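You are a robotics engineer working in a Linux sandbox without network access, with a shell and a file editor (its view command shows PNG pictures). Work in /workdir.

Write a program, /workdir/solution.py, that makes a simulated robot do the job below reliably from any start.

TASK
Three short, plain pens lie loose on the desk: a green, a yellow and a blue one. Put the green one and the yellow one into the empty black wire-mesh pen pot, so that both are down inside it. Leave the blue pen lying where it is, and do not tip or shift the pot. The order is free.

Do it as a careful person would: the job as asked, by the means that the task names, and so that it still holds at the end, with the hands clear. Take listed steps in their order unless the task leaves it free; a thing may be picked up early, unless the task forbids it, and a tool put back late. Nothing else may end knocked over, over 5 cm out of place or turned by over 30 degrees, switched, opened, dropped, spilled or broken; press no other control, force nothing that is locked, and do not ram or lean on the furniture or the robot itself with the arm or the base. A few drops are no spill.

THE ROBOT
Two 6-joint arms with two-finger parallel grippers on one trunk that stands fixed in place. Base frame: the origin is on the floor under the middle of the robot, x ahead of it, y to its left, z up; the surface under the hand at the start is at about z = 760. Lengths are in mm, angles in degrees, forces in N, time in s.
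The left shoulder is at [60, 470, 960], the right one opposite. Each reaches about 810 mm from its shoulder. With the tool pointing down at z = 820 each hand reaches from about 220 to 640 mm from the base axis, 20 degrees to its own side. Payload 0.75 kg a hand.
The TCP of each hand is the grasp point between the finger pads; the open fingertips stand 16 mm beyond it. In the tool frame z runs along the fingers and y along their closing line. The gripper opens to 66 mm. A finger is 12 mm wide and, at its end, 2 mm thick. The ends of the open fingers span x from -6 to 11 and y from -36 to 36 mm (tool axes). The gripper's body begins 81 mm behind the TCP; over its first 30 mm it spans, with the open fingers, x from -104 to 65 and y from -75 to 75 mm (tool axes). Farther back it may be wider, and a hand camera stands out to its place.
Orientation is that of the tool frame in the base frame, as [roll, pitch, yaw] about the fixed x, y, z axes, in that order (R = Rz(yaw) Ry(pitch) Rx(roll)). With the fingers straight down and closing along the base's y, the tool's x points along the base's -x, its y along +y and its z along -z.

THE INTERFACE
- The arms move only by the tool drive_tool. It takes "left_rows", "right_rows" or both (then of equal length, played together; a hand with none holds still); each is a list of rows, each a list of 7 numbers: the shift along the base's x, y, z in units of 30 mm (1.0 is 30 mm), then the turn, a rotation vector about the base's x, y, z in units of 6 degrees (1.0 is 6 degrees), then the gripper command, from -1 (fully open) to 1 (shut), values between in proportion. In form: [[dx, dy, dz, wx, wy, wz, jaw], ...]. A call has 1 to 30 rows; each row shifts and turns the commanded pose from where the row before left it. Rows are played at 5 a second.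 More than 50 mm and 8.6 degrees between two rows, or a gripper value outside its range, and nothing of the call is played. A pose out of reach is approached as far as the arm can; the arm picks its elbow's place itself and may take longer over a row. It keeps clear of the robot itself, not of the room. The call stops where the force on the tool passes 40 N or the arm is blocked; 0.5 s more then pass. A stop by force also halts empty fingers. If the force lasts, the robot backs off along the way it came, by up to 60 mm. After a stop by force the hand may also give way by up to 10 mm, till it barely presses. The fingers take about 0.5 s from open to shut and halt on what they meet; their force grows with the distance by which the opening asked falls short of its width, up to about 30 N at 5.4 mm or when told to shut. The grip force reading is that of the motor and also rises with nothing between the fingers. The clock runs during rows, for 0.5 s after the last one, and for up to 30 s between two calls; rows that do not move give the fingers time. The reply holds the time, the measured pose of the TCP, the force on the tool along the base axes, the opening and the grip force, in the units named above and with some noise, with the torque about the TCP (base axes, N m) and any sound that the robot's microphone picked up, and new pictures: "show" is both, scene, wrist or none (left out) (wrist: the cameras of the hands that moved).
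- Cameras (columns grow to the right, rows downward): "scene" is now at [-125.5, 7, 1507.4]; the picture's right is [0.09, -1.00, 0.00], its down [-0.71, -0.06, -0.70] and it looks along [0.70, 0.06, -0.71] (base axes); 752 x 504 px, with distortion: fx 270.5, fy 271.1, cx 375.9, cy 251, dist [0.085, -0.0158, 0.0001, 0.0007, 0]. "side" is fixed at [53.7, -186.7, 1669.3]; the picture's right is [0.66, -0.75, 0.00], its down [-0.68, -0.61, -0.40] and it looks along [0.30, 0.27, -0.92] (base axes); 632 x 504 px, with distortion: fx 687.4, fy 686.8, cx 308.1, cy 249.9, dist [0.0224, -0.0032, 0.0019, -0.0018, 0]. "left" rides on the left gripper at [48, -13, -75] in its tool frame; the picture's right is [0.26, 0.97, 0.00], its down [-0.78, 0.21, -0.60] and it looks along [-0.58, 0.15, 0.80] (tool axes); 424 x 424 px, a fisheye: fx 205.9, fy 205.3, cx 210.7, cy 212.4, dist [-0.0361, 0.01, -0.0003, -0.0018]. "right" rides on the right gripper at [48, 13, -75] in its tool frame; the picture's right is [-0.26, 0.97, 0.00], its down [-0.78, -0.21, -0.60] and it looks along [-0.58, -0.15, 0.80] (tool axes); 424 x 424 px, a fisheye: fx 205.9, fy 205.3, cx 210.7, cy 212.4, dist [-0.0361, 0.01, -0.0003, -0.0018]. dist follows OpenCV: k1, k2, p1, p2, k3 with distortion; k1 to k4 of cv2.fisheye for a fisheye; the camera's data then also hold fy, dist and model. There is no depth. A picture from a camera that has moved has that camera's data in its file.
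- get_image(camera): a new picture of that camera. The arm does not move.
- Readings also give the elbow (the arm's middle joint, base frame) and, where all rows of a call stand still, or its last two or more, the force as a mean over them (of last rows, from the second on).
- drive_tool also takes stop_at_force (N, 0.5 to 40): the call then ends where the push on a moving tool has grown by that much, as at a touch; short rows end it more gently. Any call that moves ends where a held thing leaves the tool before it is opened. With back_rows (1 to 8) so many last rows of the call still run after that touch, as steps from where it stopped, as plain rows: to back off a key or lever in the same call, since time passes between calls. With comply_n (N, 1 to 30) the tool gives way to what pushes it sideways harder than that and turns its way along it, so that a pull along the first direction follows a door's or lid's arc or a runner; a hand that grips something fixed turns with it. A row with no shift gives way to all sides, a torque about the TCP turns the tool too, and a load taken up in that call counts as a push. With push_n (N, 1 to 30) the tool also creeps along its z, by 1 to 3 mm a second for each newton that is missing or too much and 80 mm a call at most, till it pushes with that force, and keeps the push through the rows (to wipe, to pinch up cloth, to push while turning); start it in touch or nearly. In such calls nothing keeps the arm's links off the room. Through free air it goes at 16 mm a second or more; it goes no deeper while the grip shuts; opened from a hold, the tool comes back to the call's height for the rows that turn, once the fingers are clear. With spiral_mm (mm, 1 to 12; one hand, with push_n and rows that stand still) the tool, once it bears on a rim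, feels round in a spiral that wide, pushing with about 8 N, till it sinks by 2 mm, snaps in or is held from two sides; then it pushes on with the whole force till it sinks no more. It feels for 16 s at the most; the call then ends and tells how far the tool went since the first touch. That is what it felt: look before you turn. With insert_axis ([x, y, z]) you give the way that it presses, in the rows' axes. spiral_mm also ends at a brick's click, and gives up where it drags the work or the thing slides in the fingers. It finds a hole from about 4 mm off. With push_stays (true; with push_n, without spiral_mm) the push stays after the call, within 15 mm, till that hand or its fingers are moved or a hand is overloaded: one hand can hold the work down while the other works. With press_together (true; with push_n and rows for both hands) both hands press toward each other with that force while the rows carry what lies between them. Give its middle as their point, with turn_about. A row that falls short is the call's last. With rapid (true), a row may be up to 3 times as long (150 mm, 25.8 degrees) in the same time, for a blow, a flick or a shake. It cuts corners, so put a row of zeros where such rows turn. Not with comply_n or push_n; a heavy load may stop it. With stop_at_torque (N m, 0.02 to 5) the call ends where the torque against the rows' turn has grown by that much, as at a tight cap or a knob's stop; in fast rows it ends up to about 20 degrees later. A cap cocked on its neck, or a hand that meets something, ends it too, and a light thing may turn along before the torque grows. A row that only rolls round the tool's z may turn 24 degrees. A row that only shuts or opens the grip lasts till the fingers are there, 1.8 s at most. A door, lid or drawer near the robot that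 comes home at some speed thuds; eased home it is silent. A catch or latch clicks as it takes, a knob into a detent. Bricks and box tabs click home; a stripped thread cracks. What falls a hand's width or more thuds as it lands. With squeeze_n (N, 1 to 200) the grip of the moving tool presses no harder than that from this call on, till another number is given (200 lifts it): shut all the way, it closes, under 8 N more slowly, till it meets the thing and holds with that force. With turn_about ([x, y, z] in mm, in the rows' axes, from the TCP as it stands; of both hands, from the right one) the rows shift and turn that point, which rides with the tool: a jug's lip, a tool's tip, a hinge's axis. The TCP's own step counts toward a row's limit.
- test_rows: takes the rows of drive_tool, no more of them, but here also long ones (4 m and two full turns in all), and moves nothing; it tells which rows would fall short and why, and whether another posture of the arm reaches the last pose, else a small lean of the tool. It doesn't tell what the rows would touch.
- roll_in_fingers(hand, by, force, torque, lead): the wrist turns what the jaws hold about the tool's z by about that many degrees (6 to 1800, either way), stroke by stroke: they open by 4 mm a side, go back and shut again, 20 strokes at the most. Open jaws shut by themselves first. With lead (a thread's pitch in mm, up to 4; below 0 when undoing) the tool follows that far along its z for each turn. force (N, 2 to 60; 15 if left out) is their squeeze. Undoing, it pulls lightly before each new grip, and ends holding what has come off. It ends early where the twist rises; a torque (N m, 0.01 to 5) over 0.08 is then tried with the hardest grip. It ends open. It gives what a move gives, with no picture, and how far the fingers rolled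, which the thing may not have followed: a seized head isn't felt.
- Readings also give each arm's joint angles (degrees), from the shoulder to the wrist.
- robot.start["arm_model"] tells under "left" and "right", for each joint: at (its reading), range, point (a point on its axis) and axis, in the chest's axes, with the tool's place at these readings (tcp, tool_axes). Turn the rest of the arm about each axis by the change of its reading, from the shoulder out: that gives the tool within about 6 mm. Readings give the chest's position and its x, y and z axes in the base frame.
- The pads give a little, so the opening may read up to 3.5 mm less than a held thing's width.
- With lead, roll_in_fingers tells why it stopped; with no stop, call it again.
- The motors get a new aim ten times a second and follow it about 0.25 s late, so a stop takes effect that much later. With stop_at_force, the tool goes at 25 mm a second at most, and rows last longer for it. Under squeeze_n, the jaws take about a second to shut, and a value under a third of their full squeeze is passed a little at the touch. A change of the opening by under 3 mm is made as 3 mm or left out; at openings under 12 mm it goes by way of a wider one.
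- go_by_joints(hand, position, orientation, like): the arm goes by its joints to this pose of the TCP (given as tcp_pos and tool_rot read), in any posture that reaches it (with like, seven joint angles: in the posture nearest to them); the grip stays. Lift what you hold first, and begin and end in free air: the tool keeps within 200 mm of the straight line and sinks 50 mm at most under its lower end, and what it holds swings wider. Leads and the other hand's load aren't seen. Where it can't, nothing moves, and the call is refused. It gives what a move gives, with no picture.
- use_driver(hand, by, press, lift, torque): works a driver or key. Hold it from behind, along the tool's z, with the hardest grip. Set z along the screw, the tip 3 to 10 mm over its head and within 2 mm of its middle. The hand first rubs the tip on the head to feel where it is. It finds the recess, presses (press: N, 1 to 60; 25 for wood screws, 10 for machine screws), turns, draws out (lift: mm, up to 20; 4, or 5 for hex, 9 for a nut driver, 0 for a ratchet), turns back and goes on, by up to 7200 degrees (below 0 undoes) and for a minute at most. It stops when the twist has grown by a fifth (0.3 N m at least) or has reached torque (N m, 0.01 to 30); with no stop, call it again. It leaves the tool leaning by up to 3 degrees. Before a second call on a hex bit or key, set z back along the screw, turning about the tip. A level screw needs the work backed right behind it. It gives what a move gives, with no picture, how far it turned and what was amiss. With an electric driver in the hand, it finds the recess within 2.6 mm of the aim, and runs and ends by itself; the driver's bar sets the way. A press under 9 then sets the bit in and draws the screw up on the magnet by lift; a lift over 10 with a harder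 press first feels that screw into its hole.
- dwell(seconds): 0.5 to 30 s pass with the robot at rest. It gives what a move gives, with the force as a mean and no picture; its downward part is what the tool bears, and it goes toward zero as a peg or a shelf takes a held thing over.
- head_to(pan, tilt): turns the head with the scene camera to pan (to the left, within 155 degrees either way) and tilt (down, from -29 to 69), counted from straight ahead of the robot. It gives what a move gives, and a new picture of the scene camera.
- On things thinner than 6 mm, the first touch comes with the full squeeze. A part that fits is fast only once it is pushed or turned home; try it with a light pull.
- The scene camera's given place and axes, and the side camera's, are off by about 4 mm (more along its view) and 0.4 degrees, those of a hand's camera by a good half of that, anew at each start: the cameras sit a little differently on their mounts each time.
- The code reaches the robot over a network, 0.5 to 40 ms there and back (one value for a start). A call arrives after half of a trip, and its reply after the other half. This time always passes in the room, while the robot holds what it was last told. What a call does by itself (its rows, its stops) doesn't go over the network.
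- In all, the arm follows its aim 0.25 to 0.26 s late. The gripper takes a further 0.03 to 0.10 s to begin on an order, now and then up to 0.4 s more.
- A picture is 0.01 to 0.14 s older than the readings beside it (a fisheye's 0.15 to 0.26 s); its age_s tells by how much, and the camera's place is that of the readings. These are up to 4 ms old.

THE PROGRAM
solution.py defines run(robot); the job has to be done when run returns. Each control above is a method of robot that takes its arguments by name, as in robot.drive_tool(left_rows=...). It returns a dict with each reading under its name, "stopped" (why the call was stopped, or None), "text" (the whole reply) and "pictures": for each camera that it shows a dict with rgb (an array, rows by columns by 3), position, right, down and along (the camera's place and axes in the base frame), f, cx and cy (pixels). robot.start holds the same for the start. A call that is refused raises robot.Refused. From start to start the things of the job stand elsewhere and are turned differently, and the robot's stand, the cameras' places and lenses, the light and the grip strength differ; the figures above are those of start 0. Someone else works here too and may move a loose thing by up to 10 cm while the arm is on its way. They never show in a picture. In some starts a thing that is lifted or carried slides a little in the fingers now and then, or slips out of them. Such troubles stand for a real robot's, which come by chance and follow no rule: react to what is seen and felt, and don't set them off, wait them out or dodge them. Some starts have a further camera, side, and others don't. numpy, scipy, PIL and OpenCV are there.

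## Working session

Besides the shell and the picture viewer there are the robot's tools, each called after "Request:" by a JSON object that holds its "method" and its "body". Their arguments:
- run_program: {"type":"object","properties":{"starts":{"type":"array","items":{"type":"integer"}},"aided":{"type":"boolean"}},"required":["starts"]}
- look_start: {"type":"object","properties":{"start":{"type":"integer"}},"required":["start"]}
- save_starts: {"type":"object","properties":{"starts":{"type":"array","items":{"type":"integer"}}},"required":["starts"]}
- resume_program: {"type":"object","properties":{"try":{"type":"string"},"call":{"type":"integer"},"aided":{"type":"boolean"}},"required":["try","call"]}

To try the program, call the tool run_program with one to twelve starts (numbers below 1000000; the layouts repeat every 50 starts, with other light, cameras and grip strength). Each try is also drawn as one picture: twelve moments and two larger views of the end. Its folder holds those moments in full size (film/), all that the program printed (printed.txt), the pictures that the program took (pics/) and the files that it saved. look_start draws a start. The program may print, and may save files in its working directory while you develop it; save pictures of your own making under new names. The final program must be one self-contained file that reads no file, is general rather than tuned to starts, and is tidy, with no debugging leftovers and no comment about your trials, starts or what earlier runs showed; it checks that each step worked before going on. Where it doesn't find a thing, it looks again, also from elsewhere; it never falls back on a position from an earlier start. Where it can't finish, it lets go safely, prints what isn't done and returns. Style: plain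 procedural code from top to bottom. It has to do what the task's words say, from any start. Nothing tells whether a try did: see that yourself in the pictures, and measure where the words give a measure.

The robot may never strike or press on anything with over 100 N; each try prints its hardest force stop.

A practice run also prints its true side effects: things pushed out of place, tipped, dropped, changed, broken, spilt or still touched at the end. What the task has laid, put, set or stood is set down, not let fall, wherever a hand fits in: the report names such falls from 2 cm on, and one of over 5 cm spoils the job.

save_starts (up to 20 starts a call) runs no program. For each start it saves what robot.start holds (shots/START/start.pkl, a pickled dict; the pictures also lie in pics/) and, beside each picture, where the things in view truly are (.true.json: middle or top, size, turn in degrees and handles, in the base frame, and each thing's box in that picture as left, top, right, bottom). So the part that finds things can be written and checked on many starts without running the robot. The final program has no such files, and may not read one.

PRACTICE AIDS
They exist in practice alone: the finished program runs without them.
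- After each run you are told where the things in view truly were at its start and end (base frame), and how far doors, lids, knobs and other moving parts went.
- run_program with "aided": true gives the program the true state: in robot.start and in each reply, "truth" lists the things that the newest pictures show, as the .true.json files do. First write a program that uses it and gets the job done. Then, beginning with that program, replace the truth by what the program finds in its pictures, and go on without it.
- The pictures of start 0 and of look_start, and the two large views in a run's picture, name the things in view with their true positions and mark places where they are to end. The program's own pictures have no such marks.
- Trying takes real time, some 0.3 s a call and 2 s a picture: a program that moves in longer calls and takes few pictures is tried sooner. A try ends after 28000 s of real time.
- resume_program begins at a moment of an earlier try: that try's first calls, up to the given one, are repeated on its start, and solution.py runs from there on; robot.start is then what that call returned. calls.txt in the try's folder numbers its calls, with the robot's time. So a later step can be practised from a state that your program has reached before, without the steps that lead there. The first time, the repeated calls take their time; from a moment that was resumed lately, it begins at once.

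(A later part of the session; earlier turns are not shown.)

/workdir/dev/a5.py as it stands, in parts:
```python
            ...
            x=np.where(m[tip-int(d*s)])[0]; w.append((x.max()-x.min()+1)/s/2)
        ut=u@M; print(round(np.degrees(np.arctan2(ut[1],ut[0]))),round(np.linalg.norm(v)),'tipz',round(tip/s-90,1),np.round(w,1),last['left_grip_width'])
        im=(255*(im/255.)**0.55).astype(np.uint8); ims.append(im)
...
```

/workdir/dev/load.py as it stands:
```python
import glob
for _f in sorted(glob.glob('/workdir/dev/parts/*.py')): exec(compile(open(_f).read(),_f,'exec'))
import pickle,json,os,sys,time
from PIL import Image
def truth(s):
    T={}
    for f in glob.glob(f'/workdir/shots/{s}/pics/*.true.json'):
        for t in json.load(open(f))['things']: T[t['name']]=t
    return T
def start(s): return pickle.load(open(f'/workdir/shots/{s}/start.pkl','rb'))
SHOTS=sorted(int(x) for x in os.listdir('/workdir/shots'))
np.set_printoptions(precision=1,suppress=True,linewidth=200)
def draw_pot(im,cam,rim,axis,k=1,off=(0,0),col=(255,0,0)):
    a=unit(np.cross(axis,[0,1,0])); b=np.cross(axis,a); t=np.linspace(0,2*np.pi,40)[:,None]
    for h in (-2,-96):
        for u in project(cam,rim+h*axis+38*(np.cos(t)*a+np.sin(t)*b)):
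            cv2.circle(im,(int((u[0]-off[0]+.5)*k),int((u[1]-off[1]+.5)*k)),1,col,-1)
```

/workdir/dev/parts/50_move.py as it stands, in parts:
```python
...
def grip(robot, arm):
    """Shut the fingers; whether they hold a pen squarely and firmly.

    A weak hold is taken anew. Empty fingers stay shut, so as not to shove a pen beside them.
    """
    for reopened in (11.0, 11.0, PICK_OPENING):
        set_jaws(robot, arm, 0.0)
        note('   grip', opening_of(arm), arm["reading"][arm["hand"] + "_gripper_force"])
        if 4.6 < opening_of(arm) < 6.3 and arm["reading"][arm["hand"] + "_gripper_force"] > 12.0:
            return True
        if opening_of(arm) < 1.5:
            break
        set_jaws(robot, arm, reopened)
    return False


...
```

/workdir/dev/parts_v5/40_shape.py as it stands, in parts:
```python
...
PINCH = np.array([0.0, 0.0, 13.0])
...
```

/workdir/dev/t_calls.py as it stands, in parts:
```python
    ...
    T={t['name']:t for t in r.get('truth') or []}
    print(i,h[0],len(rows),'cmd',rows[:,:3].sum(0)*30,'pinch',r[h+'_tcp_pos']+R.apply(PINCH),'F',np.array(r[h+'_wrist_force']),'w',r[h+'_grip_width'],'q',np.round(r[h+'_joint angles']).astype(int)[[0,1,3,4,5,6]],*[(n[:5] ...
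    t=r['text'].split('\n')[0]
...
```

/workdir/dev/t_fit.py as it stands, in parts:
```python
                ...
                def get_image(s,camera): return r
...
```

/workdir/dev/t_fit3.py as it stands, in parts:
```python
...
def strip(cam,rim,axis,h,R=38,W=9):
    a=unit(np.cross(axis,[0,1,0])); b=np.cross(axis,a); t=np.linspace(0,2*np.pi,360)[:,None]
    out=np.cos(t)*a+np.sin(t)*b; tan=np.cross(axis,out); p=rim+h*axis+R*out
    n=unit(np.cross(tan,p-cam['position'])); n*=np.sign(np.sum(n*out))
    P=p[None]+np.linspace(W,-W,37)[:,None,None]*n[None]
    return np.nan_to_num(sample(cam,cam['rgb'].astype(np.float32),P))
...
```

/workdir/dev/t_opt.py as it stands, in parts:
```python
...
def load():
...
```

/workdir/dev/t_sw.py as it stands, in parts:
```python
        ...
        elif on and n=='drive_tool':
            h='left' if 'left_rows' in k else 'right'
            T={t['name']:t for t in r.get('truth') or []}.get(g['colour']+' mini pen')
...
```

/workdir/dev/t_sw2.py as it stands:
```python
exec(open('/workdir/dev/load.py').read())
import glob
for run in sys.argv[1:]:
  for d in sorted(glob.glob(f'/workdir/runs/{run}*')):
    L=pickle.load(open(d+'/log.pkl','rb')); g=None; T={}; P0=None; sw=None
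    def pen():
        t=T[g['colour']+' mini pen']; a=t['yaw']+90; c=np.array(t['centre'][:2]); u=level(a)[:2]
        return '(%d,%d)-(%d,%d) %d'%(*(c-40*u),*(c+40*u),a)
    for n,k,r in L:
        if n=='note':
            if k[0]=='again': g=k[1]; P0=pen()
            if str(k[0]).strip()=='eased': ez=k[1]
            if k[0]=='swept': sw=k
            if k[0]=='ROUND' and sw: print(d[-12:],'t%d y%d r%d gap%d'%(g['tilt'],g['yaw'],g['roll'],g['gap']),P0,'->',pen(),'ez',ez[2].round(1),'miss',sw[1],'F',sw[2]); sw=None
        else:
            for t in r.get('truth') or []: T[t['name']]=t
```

```bash
cd /workdir && python3 dev/summ.py 032; sed -i "s/'t%d y%d r%d gap%d'%(g\['tilt'\]/'T%d t%d y%d r%d gap%d'%(g['turn'],g['tilt']/" dev/t_sw2.py; python3 dev/t_sw2.py 032; grep -h "^again" runs/032*/notes.txt | cut -c1-130; grep -v "touch\|inside\|   pot\|   pen" runs/032_start302/notes.txt | sed -n 20,80p | cut -c1-200
```

```text
032_start117 pot(387,5) d0.0 gIN yIN blue d0 | w5.2 rel15/8 w5.2 rel20/10
032_start167 pot(387,5) d0.0 gIN yIN blue d0 | w5.2 rel20/10 w5.2 rel20/10
032_start205 pot(399,99) d0.0 gIN yIN blue d0 | w5.4 rel40/16 w5.4 rel20/10
032_start213 pot(320,-90) d0.0 gIN yIN blue d0 | w5.3 rel25/13 w5.3 rel15/9
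032_start255 pot(399,99) d0.0 gIN yIN blue d0 | w5.1 rel35/12 w5.1 rel15/12
032_start263 pot(320,-90) d0.0 gIN yIN blue d0 | w5.2 rel25/13 w5.2 rel15/6
032_start302 pot(387,57) d0.0 gIN yIN blue d0 | w5.4 rel25/13 w5.4 T:left arm stopped: r5 held thing left tool; c w5.4 rel20/10
032_start402 pot(387,57) d0.0 gIN yIN blue d0 | w5.1 rel25/13 w5.4 rel15/8
032_start117 T50 t26 y40 r0 gap13 (412,-83)-(487,-56) 20 -> (453,-124)-(490,-53) 63 ez 763.5 miss [-2.4  2.9  0. ] F [-11.5, -7.6, 3.0]
032_start167 T50 t26 y40 r0 gap13 (412,-83)-(487,-56) 20 -> (448,-124)-(491,-57) 58 ez 763.4 miss [-4.7  6.1  0.2] F [-14.3, -7.1, 5.7]
032_start205 T-25 t32 y-30 r-8 gap17 (412,183)-(487,156) -20 -> (426,210)-(487,157) -41 ez 768.9 miss [ 0.4 -0.8  5.9] F [6.9, -4.9, -5.7]
032_start213 T50 t20 y50 r0 gap19 (362,-183)-(437,-156) 20 -> (397,-227)-(444,-162) 54 ez 767.8 miss [-0.9 -0.4  4.7] F [-11.1, -4.2, 5.2]
032_start255 T-25 t32 y-30 r-8 gap17 (412,183)-(487,156) -20 -> (425,209)-(488,158) -39 ez 769.1 miss [0.1 0.2 6.2] F [6.2, -4.8, -6.6]
032_start263 T50 t20 y50 r0 gap18 (362,-183)-(437,-156) 20 -> (397,-225)-(442,-160) 55 ez 767.7 miss [-1.2  1.   2.8] F [-11.3, -4.7, 5.8]
032_start302 T-25 t26 y-50 r-8 gap15 (412,133)-(487,106) -20 -> (427,158)-(490,109) -38 ez 765.7 miss [-0.  -0.3  1.2] F [0.0, -1.3, 1.0]
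032_start302 T25 t32 y20 r8 gap13 (387,194)-(444,139) -44 -> (371,173)-(442,138) -26 ez 764.6 miss [4.7 2.6 1.6] F [-4.3, 12.8, 8.8]
032_start402 T-25 t26 y-50 r-8 gap16 (412,133)-(487,106) -20 -> (424,153)-(487,104) -38 ez 766.0 miss [-6.4 -3.9  0.9] F [-7.2, 1.2, 2.9]
again turn=50.0 tilt=26.0 yaw=40.0 roll=0.0 inset=21.0 gap=13.65 cost=19.22 colour=green
again turn=0.0 tilt=38.0 yaw=10.0 roll=0.0 inset=9.0 gap=63.35 cost=1.23 colour=yellow
again turn=0.0 tilt=38.0 yaw=0.0 roll=0.0 inset=9.0 gap=74.57 cost=0.02 colour=green
again turn=50.0 tilt=26.0 yaw=40.0 roll=0.0 inset=21.0 gap=13.32 cost=19.71 colour=green
again turn=0.0 tilt=38.0 yaw=10.0 roll=0.0 inset=9.0 gap=63.14 cost=1.23 colour=yellow
again turn=0.0 tilt=38.0 yaw=10.0 roll=0.0 inset=9.0 gap=65.67 cost=1.23 colour=green
again turn=0.0 tilt=38.0 yaw=0.0 roll=0.0 inset=9.0 gap=56.68 cost=0.0 colour=green
again turn=-25.0 tilt=32.0 yaw=-30.0 roll=-8.0 inset=18.5 gap=17.15 cost=17.21 colour=yellow
again turn=0.0 tilt=32.0 yaw=-10.0 roll=0.0 inset=9.0 gap=22.4 cost=5.58 colour=yellow
again turn=50.0 tilt=20.0 yaw=50.0 roll=0.0 inset=23.5 gap=19.41 cost=17.49 colour=green
again turn=0.0 tilt=38.0 yaw=0.0 roll=0.0 inset=9.0 gap=18.44 cost=0.0 colour=yellow
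again turn=0.0 tilt=38.0 yaw=10.0 roll=0.0 inset=9.0 gap=82.3 cost=1.58 colour=green
again turn=0.0 tilt=38.0 yaw=0.0 roll=0.0 inset=9.0 gap=58.03 cost=0.0 colour=green
again turn=-25.0 tilt=32.0 yaw=-30.0 roll=-8.0 inset=18.5 gap=17.59 cost=17.14 colour=yellow
again turn=0.0 tilt=32.0 yaw=-10.0 roll=0.0 inset=9.0 gap=21.54 cost=5.75 colour=yellow
again turn=50.0 tilt=20.0 yaw=50.0 roll=0.0 inset=23.5 gap=18.87 cost=17.43 colour=green
again turn=0.0 tilt=38.0 yaw=0.0 roll=0.0 inset=9.0 gap=19.91 cost=0.0 colour=yellow
again turn=0.0 tilt=38.0 yaw=10.0 roll=0.0 inset=9.0 gap=81.17 cost=1.24 colour=green
again turn=0.0 tilt=38.0 yaw=0.0 roll=0.0 inset=9.0 gap=63.81 cost=0.41 colour=green
again turn=-25.0 tilt=26.0 yaw=-50.0 roll=-8.0 inset=23.5 gap=15.73 cost=21.88 colour=yellow
again turn=0.0 tilt=32.0 yaw=-10.0 roll=-8.0 inset=9.0 gap=16.37 cost=11.95 colour=yellow
again turn=25.0 tilt=32.0 yaw=20.0 roll=8.0 inset=16.0 gap=13.93 cost=15.67 colour=yellow
again turn=0.0 tilt=32.0 yaw=10.0 roll=0.0 inset=9.0 gap=22.41 cost=5.2 colour=yellow
again turn=0.0 tilt=38.0 yaw=0.0 roll=0.0 inset=9.0 gap=62.82 cost=0.47 colour=green
again turn=-25.0 tilt=26.0 yaw=-50.0 roll=-8.0 inset=23.5 gap=16.5 cost=21.52 colour=yellow
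again turn=0.0 tilt=32.0 yaw=-10.0 roll=-8.0 inset=9.0 gap=18.52 cost=12.69 colour=yellow
put 22.0 [382.4  56.2 865.3]
down [-1.2 -2.1 -0.5] [384.4  57.3 862.5] 0.43
ROUND 1
take yellow inf None None
sweep yellow 43.59 left turn=-25.0 tilt=26.0 yaw=-50.0 roll=-8.0 inset=23.5 gap=15.65 cost=21.94
again turn=-25.0 tilt=26.0 yaw=-50.0 roll=-8.0 inset=23.5 gap=15.73 cost=21.88 colour=yellow
pick 120.0 [-2.9 -0.1  1.4]
pick 60.0 [-0.3  2.2 -1.3]
pick 20.0 [-1.4  0.9  0.7]
   eased [434.  119.3 765.7] (6.8 -1.7 5.2)
swept [-0.  -0.3  1.2] (0.0 -1.3 1.0)
ROUND 2
take yellow 23.78 left turn=0.0 tilt=32.0 yaw=-10.0 roll=-8.0 inset=9.0 gap=16.81 cost=11.74
again turn=0.0 tilt=32.0 yaw=-10.0 roll=-8.0 inset=9.0 gap=16.37 cost=11.95 colour=yellow
pick 120.0 [-3.7  1.9 -1.7]
pick 60.0 [-0.2 -0.2 -1.1]
pick 20.0 [-0.4  1.  -0.1]
   eased [433.6 148.5 765.1] (-4.4 5.3 6.7)
   grip 5.4 19.8
shut [ 3.4 -3.   1.6] 9.0 5.4 (-1.1 2.3 2.8)
STOPPED stopped in row 5 (left hand): the held thing left the tool; the commanded pose is now the measured one
TROUBLE the left arm stopped: stopped in row 5 (left hand): the held thing left the tool; the commanded pose is now the measured one
ROUND 3
take yellow 20.85 left turn=0.0 tilt=32.0 yaw=10.0 roll=8.0 inset=9.0 gap=23.32 cost=8.82
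sweep yellow 20.19 left turn=25.0 tilt=32.0 yaw=20.0 roll=0.0 inset=16.0 gap=25.36 cost=11.09
again turn=25.0 tilt=32.0 yaw=20.0 roll=8.0 inset=16.0 gap=13.93 cost=15.67 colour=yellow
pick 120.0 [-0.5  3.4 -3.2]
pick 60.0 [-2.2 -0.8 -1.1]
pick 20.0 [-1.6  0.5 -0.4]
   eased [385.1 163.  764.6] (-4.6 2.8 5.0)
swept [4.7 2.6 1.6] (-4.3 12.8 8.8)
ROUND 4
take yellow 11.8 left turn=0.0 tilt=38.0 yaw=10.0 roll=0.0 inset=9.0 gap=18.64 cost=3.01
again turn=0.0 tilt=32.0 yaw=10.0 roll=0.0 inset=9.0 gap=22.41 cost=5.2 colour=yellow
pick 120.0 [-0.8  1.9 -4.6]
pick 60.0 [-2.6  1.2  1. ]
pick 20.0 [ 0.3  0.9 -0.3]
   eased [363.5 148.6 763.7] (-5.6 6.4 7.3)
   grip 5.4 12.9
shut [ 1.3 -2.9  0.3] 9.0 5.4 (-3.4 5.4 4.5)
   tip 0.59 52.0
release heading=128.07 tilt=20.0 fall=10.91 cost=10.91
put 95.0 [382.   49.6 864.6]
   tip 0.61 52.0
   offset [ 11.1 -14.2 -25.9] 10.91
put 55.0 [379.8  49.  865.4]
   tip 0.58 51.0
   offset [ 11.1 -14.2 -25.7] 10.48
put 22.0 [380.7  45.9 864. ]
down [0.3 0.8 0. ] [380.7  45.8 862.6] 0.57
ROUND 5
```

```bash
cd /workdir && cat dev/t_ins.py; cat > dev/t_slip.py <<'EOF'
exec(open('/workdir/dev/load.py').read())
import glob
for d in sorted(glob.glob('/workdir/runs/0*')):
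    if int(d.split('/')[-1][:3])<23: continue
    try: L=pickle.load(open(d+'/log.pkl','rb'))
    except Exception: continue
    g=None; T={}; sh=None; tips=[]; last=None
    for i,(n,k,r) in enumerate(L):
        if n=='note':
            if k[0]=='again': g=k[1]
            if k[0]=='shut': sh=k; tips=[]; t0=last['time']; 
            if str(k[0]).strip()=='tip': tips.append(int(k[2]))
            if k[0]=='STOPPED' and 'left the tool' in k[1] and sh is not None:
                h='left' if 'left hand' in k[1] else 'right'
                print(d[-12:],g['colour'],'t%d y%d r%d'%(g['tilt'],g['yaw'],g['roll']),'inset',sh[2],'w',sh[3],'dt %.1f'%(last['time']-t0),'z',last[h+'_tcp_pos'][2],tips,k[1][:20]); sh=None
        elif n=='drive_tool': last=r
EOF
python3 dev/t_slip.py; grep -h "" runs/030_start163/printed.txt | head; ls runs/030_start163; grep -il "slip" runs/03*/* 2>/dev/null | head
```

```text
exec(open('/workdir/dev/load.py').read())
L=pickle.load(open('runs/003_start1/log.pkl','rb')); st=start(1)
for tag,r in L[1::16]:
    h=tag.split()[0]; arm=new_arm(st,h); R=Rotation.from_euler('xyz',r[h+'_tool_rot'],degrees=True); p=r[h+'_tcp_pos']+R.apply(PINCH)
    q=joints_for(arm,p,R); print(tag,q,r[h+'_joint angles'],pose_for(arm,q)[0]-p)
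H=hand_points(14.)
for beta,ell in ((55,68),(50,68),(60,68),(55,60),(70,68)):
  print('beta',beta,ell)
  d=np.array([np.sin(np.radians(beta)),0,np.cos(np.radians(beta))])
  pen=np.linspace(ell-80,ell,12)[:,None]*d
  for margin in (6,8,10,12):
    o=[]
    for al in range(15,60,5):
        R=tool_rotation(0,-al); best=(999,0)
        for u in range(-26,16,1):
            P=R.apply(H)+[u,0,0]; Q=R.apply(pen)+[u,0,0]
            if np.abs(Q[:,0]).max()+3.5+margin>36: continue
            dr=np.abs(np.hypot(P[:,0],P[:,1])-38); m=dr<margin+2
            z=np.max(856+np.sqrt((margin+2)**2-dr[m]**2)-P[m,2])
            best=min(best,(round(z+Q[-1,2]-763),u))
        o.append(f'a{al}:{best[0]}@{best[1]}')
    print('  margin',margin,*o)
s/023_start2 yellow t32 y-30 r-8 inset 9.0 w 7.6 dt 1.7 z 799.8 [] stopped in row 4 (le
/025_start52 yellow t32 y-30 r-8 inset 9.0 w 7.0 dt 5.6 z 968.9 [] stopped in row 8 (le
/025_start60 yellow t32 y-10 r0 inset 9.0 w 5.2 dt 77.4 z 771.1 [50, 50, 50] stopped in row 3 (le
s/026_start2 yellow t38 y-30 r-8 inset 9.0 w 5.2 dt 78.0 z 775.0 [48, 49, 48] stopped in row 3 (le
s/027_start2 yellow t38 y-30 r-8 inset 9.0 w 5.2 dt 79.5 z 773.6 [50, 50, 49] stopped in row 3 (le
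/027_start67 green t38 y30 r0 inset 11.0 w 5.2 dt 78.0 z 776.7 [48, 48, 48] stopped in row 4 (ri
s/028_start2 yellow t32 y-30 r-8 inset 9.0 w 5.2 dt 73.6 z 777.2 [46, 46, 46] stopped in row 2 (le
028_start252 yellow t32 y-30 r-8 inset 9.0 w 5.3 dt 74.9 z 777.8 [47, 47, 47] stopped in row 4 (le
028_start252 yellow t32 y-30 r-8 inset 6.0 w 4.1 dt 1.5 z 791.6 [] stopped in row 3 (le
/028_start52 yellow t32 y-30 r-8 inset 6.0 w 5.3 dt 2.5 z 800.5 [] stopped in row 6 (le
/028_start67 yellow t38 y10 r0 inset 8.0 w 5.5 dt 8.6 z 980.1 [] stopped in row 18 (l
/029_start67 green t38 y10 r8 inset 8.0 w 5.0 dt 3.6 z 897.9 [] stopped in row 5 (ri
030_start163 green t38 y10 r8 inset 8.0 w 5.3 dt 4.0 z 932.6 [] stopped in row 6 (ri
030_start352 yellow t38 y-10 r-8 inset 8.0 w 5.2 dt 3.8 z 889.9 [] stopped in row 4 (le
032_start302 yellow t32 y-10 r-8 inset 9.0 w 5.4 dt 3.7 z 914.1 [] stopped in row 5 (le
Looking again: the right arm stopped: stopped in row 6 (right hand): the held thing left the tool; the commanded pose is now the measured one.
Done: the green and the yellow pen are in the pot.
calls.txt
film
film.png
log.pkl
notes.txt
pics
printed.txt
solution.py
runs/030_start155/log.pkl
runs/030_start2/log.pkl
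runs/030_start252/log.pkl
runs/030_start302/log.pkl
runs/030_start52/log.pkl
runs/030_start67/log.pkl
runs/031_start155/log.pkl
runs/031_start302/log.pkl
runs/031_start67/log.pkl
runs/032_start117/log.pkl
```

```bash
cd /workdir && cat > dev/t_slip2.py <<'EOF'
exec(open('/workdir/dev/load.py').read())
import glob,collections
tab=collections.defaultdict(list)
for d in sorted(glob.glob('/workdir/runs/0*')):
    rn=int(d.split('/')[-1][:3])
    if rn<int(sys.argv[1]): continue
    try: L=pickle.load(open(d+'/log.pkl','rb'))
    except Exception: continue
    g=None; sh=None; tips=[]; last=None; res=None
    for i,(n,k,r) in enumerate(L):
        if n=='note':
            if k[0]=='again': g=k[1]
            if k[0]=='shut' and abs(g['yaw'])<15 and k[3]>3: sh=k; tips=[]; t0=last['time']; res='ok'; gf=last[('left' if last['left_grip_width']<8 else 'right')+'_gripper_force']
            if str(k[0]).strip()=='tip': tips.append(int(k[2]))
            if k[0]=='TROUBLE' and sh is not None: res='SLIP%.0f'%(last['time']-t0) if 'left the tool' in k[1] else k[1][:30]
            if k[0]=='ROUND' and sh is not None:
                tab[(abs(g['yaw']),abs(g['roll']))].append((d.split('/')[-1].replace('_start','/'),res,tips[:1]+tips[-1:],gf,round(sh[1][2],1))); sh=None
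        elif n=='drive_tool': last=r
for k,v in sorted(tab.items()):
    print(k,len(v),'bad',[x for x in v if x[1]!='ok'])
    if k[1]: print('     ok:',[x for x in v if x[1]=='ok'])
EOF
python3 dev/t_slip2.py 19; grep -a -o ".\{80\}slip.\{80\}" runs/030_start155/log.pkl | head -3
```

```text
(0.0, 0.0) 109 bad [('020/1', 'SLIP4', [], 28.2, np.float64(2.0)), ('021/1', 'SLIP2', [], 28.3, np.float64(2.0)), ('021/4', "the pot isn't seen where it wa", [52, 52], 32.7, np.float64(2.9)), ('021/4', 'SLIP2', [], 33.0, np.float64(4.7)), ('021/7', "the pot isn't seen where it wa", [50, 50], 33.2, np.float64(-0.5)), ('024/52', 'the fingers have missed the gr', [], 5.5, np.float64(-0.7))]
(0.0, 8.0) 5 bad []
     ok: [('024/57', 'ok', [50, 50], 32.4, np.float64(3.8)), ('028/52', 'ok', [42, 42], 32.8, np.float64(-2.2)), ('029/252', 'ok', [44, 45], 33.5, np.float64(-1.7)), ('029/302', 'ok', [44, 44], 19.8, np.float64(-1.0)), ('030/352', 'ok', [43, 42], 28.7, np.float64(-2.7))]
(10.0, 0.0) 28 bad [('024/52', 'the fingers have missed the gr', [], 5.3, np.float64(-0.8)), ('028/67', 'SLIP9', [], 30.0, np.float64(1.3))]
(10.0, 8.0) 19 bad [('024/57', 'the fingers have missed the ye', [], 4.3, np.float64(4.2)), ('029/67', 'SLIP4', [], 30.0, np.float64(3.3)), ('030/163', 'SLIP4', [], 27.1, np.float64(-1.4)), ('030/352', 'SLIP4', [], 28.8, np.float64(-1.3)), ('032/302', 'SLIP4', [], 19.8, np.float64(1.6))]
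     ok: [('021/7', 'ok', [51, 50], 32.8, np.float64(4.0)), ('025/57', 'ok', [48, 48], 31.9, np.float64(4.5)), ('026/50', 'ok', [51, 51], 33.0, np.float64(-1.6)), ('028/252', 'ok', [45, 45], 33.0, np.float64(-2.0)), ('029/155', 'ok', [46, 47], 33.2, np.float64(4.6)), ('029/163', 'ok', [47, 46], 27.3, np.float64(-1.2)), ('029/52', 'ok', [44, 44], 32.8, np.float64(-2.7)), ('030/155', 'ok', [53, 53], 32.8, np.float64(5.0)), ('030/2', 'ok', [53, 53], 33.4, np.float64(-1.7)), ('030/252', 'ok', [44, 45], 32.9, np.float64(-1.9)), ('030/52', 'ok', [48, 48], 32.6, np.float64(-1.7)), ('030/67', 'ok', [48, 48], 29.9, np.float64(3.4)), ('031/67', 'ok', [45, 44], 29.9, np.float64(4.0)), ('032/402', 'ok', [47, 46], 31.1, np.float64(0.7))]
```

```bash
cd /workdir && cat > dev/t_slip3.py <<'EOF'
exec(open('/workdir/dev/load.py').read())
import glob
for d in sorted(glob.glob('/workdir/runs/0*')):
    rn=int(d.split('/')[-1][:3])
    if rn<28: continue
    L=pickle.load(open(d+'/log.pkl','rb'))
    for i,(n,k,r) in enumerate(L):
        if n=='note' and k[0]=='again': g=k[1]
        if n=='note' and k[0]=='shut' and abs(g['yaw'])<15 and (g['roll'] or len(sys.argv)>1 or any(x[0]=='note' and x[1][0]=='STOPPED' for x in L[i:i+6])):
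            idx=[j for j in range(i-3,i+8) if L[j][0]=='drive_tool']; idx=[j for j in idx if j<i][-1:]+[j for j in idx if j>i][:2]
            o=[]
            for j in idx:
                kk,r=L[j][1:]; h='left' if 'left_rows' in kk else 'right'
                R=Rotation.from_euler('xyz',r[h+'_tool_rot'],degrees=True); p=r[h+'_tcp_pos']+R.apply(PINCH)
                t={t['name']:t for t in r['truth']}.get(g['colour']+' mini pen')
                o.append('w%.1f f%.0f z%.0f pen %s%s'%(r[h+'_grip_width'],r[h+'_gripper_force'],p[2],t and t['foot_top_z'],' STOP' if r['stopped'] else ''))
            print(d.split('/')[-1].replace('_start','/'),'t%d y%d r%d'%(g['tilt'],g['yaw'],g['roll']),' | '.join(o))
EOF
python3 dev/t_slip3.py; python3 - <<'EOF'
import pickle
L=pickle.load(open('/workdir/runs/032_start302/log.pkl','rb'))
for n,k,r in L:
    if n=='drive_tool' and r['stopped']: print(r['text'][:900]); print([t for t in r['truth'] if 'yellow mini' in t['name']])
EOF
```

```text
028/252 t38 y-10 r-8 w5.1 f33 z761 pen [759.0, 768.0] | w5.3 f33 z787 pen [782.0, 792.0] | w5.3 f33 z957 pen [945.0, 958.0]
028/52 t38 y0 r-8 w5.0 f33 z761 pen [759.0, 768.0] | w5.3 f33 z788 pen [783.0, 793.0] | w5.3 f33 z956 pen [940.0, 956.0]
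028/67 t38 y10 r0 w5.5 f30 z765 pen [760.0, 767.0] | w5.5 f30 z792 pen [787.0, 794.0] | w5.2 f30 z956 pen [946.0, 956.0]
029/155 t32 y-10 r-8 w5.1 f33 z768 pen [760.0, 768.0] | w5.1 f33 z794 pen [785.0, 794.0] | w5.1 f33 z958 pen [941.0, 955.0]
029/163 t38 y10 r8 w5.3 f27 z762 pen [759.0, 768.0] | w5.3 f27 z789 pen [784.0, 794.0] | w5.3 f26 z958 pen [945.0, 958.0]
029/252 t38 y0 r-8 w5.3 f34 z762 pen [759.0, 768.0] | w5.1 f33 z786 pen [780.0, 791.0] | w5.1 f33 z957 pen [945.0, 957.0]
029/302 t38 y0 r-8 w5.4 f20 z762 pen [759.0, 769.0] | w5.4 f20 z789 pen [784.0, 794.0] | w5.4 f20 z956 pen [943.0, 956.0]
029/52 t38 y-10 r-8 w5.3 f33 z761 pen [759.0, 768.0] | w5.3 f33 z787 pen [783.0, 793.0] | w5.3 f33 z957 pen [943.0, 959.0]
029/67 t38 y10 r8 w5.0 f30 z767 pen [759.0, 768.0] | w5.0 f30 z792 pen [785.0, 794.0] | w0.0 f14 z888 pen [759.0, 768.0] STOP
030/155 t32 y-10 r-8 w5.1 f33 z768 pen [759.0, 768.0] | w5.1 f33 z797 pen [786.0, 795.0] | w5.1 f33 z955 pen [941.0, 952.0]
030/163 t38 y10 r8 w5.3 f27 z762 pen [759.0, 768.0] | w5.3 f26 z788 pen [784.0, 794.0] | w0.0 f14 z923 pen [759.0, 768.0] STOP
030/2 t38 y-10 r-8 w5.2 f33 z762 pen [760.0, 770.0] | w5.2 f33 z789 pen [785.0, 794.0] | w5.2 f33 z956 pen [948.0, 957.0]
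030/252 t38 y-10 r-8 w5.3 f33 z762 pen [759.0, 768.0] | w5.3 f32 z787 pen [781.0, 792.0] | w5.3 f33 z957 pen [943.0, 958.0]
030/352 t38 y-10 r-8 w5.2 f29 z762 pen [759.0, 768.0] | w5.2 f29 z787 pen [782.0, 791.0] | w0.0 f12 z880 pen [759.0, 768.0] STOP
030/352 t38 y0 r-8 w5.2 f29 z761 pen [759.0, 768.0] | w5.2 f29 z787 pen [783.0, 793.0] | w5.2 f29 z958 pen [948.0, 960.0]
030/52 t38 y-10 r-8 w5.3 f33 z762 pen [759.0, 768.0] | w5.3 f33 z787 pen [783.0, 792.0] | w5.3 f33 z957 pen [946.0, 958.0]
030/67 t38 y10 r8 w5.2 f30 z767 pen [759.0, 768.0] | w5.0 f30 z793 pen [786.0, 795.0] | w5.0 f30 z957 pen [950.0, 959.0]
031/67 t38 y-10 r-8 w5.0 f30 z768 pen [759.0, 768.0] | w5.0 f30 z793 pen [785.0, 793.0] | w5.0 f30 z957 pen [949.0, 958.0]
032/302 t32 y-10 r-8 w5.4 f20 z765 pen [759.0, 768.0] | w5.4 f20 z790 pen [781.0, 791.0] | w0.0 f8 z903 pen [759.0, 768.0] STOP
032/402 t32 y-10 r-8 w5.4 f31 z764 pen [758.0, 769.0] | w5.4 f30 z789 pen [780.0, 792.0] | w5.4 f31 z956 pen [944.0, 957.0]
time: 225.9
left_tcp_pos: [426.5, 156.5, 914.1]
left_tool_rot: [170.8, -34.3, -47.1]
left_wrist_force: [1.1, -1.8, 0.1]
left_ft_torque: [0.08, 0.08, -0.08]
left_grip_width: 0.0
left_gripper_force: 8.3
left_joint angles: [33.8, 13.0, 0.0, 109.6, 34.4, 30.1, 137.9]
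left_elbow: [164.0, 400.0, 1239.1]
right_tcp_pos: [330.7, -331.0, 1010.6]
right_tool_rot: [176.7, 2.5, -150.0]
right_wrist_force: [3.5, 1.4, 1.9]
right_ft_torque: [-0.17, 0.28, -0.02]
right_grip_width: 13.3
right_gripper_force: 0.0
right_joint angles: [24.9, -10.9, 0.0, 111.6, 3.6, 77.1, -6.0]
right_elbow: [62.1, -469.1, 1266.1]
left joints allow a turn about the tool's z of: [310.0, -30.0]
chest position: [0.0, 0.1, 959.8]
chest axes: [[1.0, 0.0, 0.0], [0.0, 1.0, 0.0], [0.0, 0.0, 1.0]]
head pan, tilt: [-0.1, 52.1]
stopped in row 5 (left hand): the held thing left the tool; the commanded pose is now the measured one
[{'name': 'yellow mini pen', 'centre': [416.0, 167.0, 763.0], 'size': [7.0, 7.0, 80.0], 'yaw': -134.0, 'tilt': 90, 'foot_top_z': [759.0, 768.0]}]
```

```bash
cd /workdir && grep -n "" runs/032_start302/calls.txt | sed -n 120,135p | cut -c1-200; grep -n "left the tool" runs/0{30,32}*/calls.txt runs/029_start67/calls.txt | cut -c1-200; python3 - <<'EOF'
import pickle
for run in ('032_start302','030_start163','030_start352','029_start67'):
    L=[x for x in pickle.load(open(f'/workdir/runs/{run}/log.pkl','rb')) if x[0] not in('note','start')]
    print(run,[(i+1,r['time']) for i,(n,k,r) in enumerate(L) if r.get('stopped')])
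EOF
```

```text
120:120 228.8 s drive_tool
121:121 230.5 s drive_tool
122:122 231.8 s drive_tool
123:123 238.4 s drive_tool
124:124 240.3 s drive_tool
125:125 241.3 s head_to
126:126 245.6 s drive_tool
127:127 245.6 s get_image
128:128 249.6 s drive_tool
129:129 249.6 s get_image
130:130 257.4 s drive_tool
131:131 264.0 s drive_tool
132:132 265.7 s drive_tool
133:133 265.7 s get_image
134:134 268.8 s drive_tool
135:135 268.8 s get_image
032_start302 [(118, 225.9)]
030_start163 [(41, 76.5), (123, 221.2)]
030_start352 [(128, 241.9)]
029_start67 [(40, 74.0), (119, 219.7)]
```

```bash
cd /workdir && cp solution.py dev/sol_032.py && python3 - <<'EOF'
src=open('/workdir/dev/sol_032.py').read().split('# ---- development logging')[0]
src+='''
def note(*a): pass
def run(robot):
    s=robot.start
    h='left' if s['left_grip_width']<8 else 'right'
    robot.get_image(camera=h)
    for i in range(9):
        r=robot.drive_tool(**{h+'_rows':[[0,0,10/30,0,0,0,1.0]]*2})
        t=[t for t in r['truth'] if 'mini' in t['name'] and t['centre'][2]>770]
        print(r['time'],r[h+'_tcp_pos'],r[h+'_grip_width'],r[h+'_gripper_force'],[(x['centre'],x['tilt']) for x in t],r['stopped'])
        if i%3==2: robot.get_image(camera=h)
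        if r['stopped']: break
'''
open('/workdir/solution.py','w').write(src)
EOF
```

```text
(no output)
```

Request:
{"method": "resume_program", "body": {"try": "032_start302", "call": 117, "aided": true}}

```text
start 302: the program ran to its end; ended at 227 s after 5 calls; force stops 0; side effects: none; picture: runs/033_start302/film.png
truly, at the start (base frame, mm): green mini pen middle [450.0, -120.0, 763.0], turned -70.0 degrees; pen pot middle [387.0, 57.0, 809.0], turned 92.0 degrees; yellow mini pen middle [450.0, 120.0, 763.0], turned -110.0 degrees; blue mini pen middle [450.0, 220.0, 763.0], turned -110.0 degrees; floral pocket mirror middle [591.0, -145.0, 765.0], turned -130.0 degrees; cream note card middle [590.0, 190.0, 761.0], turned -90.0 degrees; paste brush middle [373.0, 400.0, 765.0], turned -90.0 degrees; lemon print bag clip lever middle [627.0, -268.0, 781.0], turned to -0.0 degrees (shut 0.0, open 20.0); order pad middle [635.0, 40.0, 764.0], turned -86.0 degrees; ink pad lid middle [584.0, 380.0, 775.0], turned to -0.0 degrees (shut 0.0, open 178.0); paper flower middle [640.0, 285.0, 760.0], turned -80.0 degrees; ink pad middle [584.0, 380.0, 767.0], turned -90.0 degrees
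truly, at the end (base frame, mm): green mini pen middle [386.0, 57.0, 783.0], turned 154.0 degrees; pen pot middle [387.0, 57.0, 809.0], turned 92.0 degrees; yellow mini pen middle [455.0, 153.0, 763.0], turned -150.0 degrees; blue mini pen middle [450.0, 220.0, 763.0], turned -110.0 degrees; cream note card middle [590.0, 190.0, 761.0], turned -90.0 degrees; order pad middle [635.0, 40.0, 764.0], turned -86.0 degrees; paste brush middle [373.0, 400.0, 765.0], turned -90.0 degrees; paper flower middle [640.0, 285.0, 760.0], turned -80.0 degrees; green note card middle [690.0, 190.0, 761.0], turned -90.0 degrees; ink pad lid middle [584.0, 380.0, 775.0], turned to -0.0 degrees (shut 0.0, open 178.0); ink pad middle [584.0, 380.0, 767.0], turned -90.0 degrees; top left drawer cabinet drawer middle [438.0, 300.0, 537.0], slid to 0.0 (shut 0.0, open 315.0); floral pocket mirror middle [591.0, -145.0, 765.0], turned -130.0 degrees; pink card offcut middle [710.0, 365.0, 760.0], turned -82.0 degrees; purple ribbon spool middle [795.0, 150.0, 771.0], turned -90.0 degrees; red ribbon spool middle [798.0, 147.0, 793.0], turned -90.0 degrees
truly, parts that move: lemon print bag clip lever turns from 0 (shut) to 20 (open) degrees: -0 at the start, -0 to -0 on the way, -0 at the end; ink pad lid turns from 0 (shut) to 178 (open) degrees: -0 at the start, -0 to -0 on the way, -0 at the end; correction tape takeup reel turns from 0 (shut) to 360 (open) degrees: -0 at the start, -0 to -0 on the way, -0 at the end; top left drawer cabinet drawer slides from 0 (shut) to 315 (open) mm: 0 at the start, 0 to 0 on the way, 0 at the end
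224.8 [425.4, 156.3, 819.7] 5.4 20.1 [([386.0, 57.0, 783.0], 63), ([450.0, 136.0, 804.0], 89)] None
225.8 [424.3, 156.5, 837.6] 6.5 0.1 [([386.0, 57.0, 783.0], 63), ([441.0, 139.0, 792.0], 45)] None
226.8 [424.3, 156.3, 839.4] 0.0 8.2 [([386.0, 57.0, 783.0], 63)] stopped in row 1 (left hand): the held thing left the tool; the commanded pose is now the measured one
```

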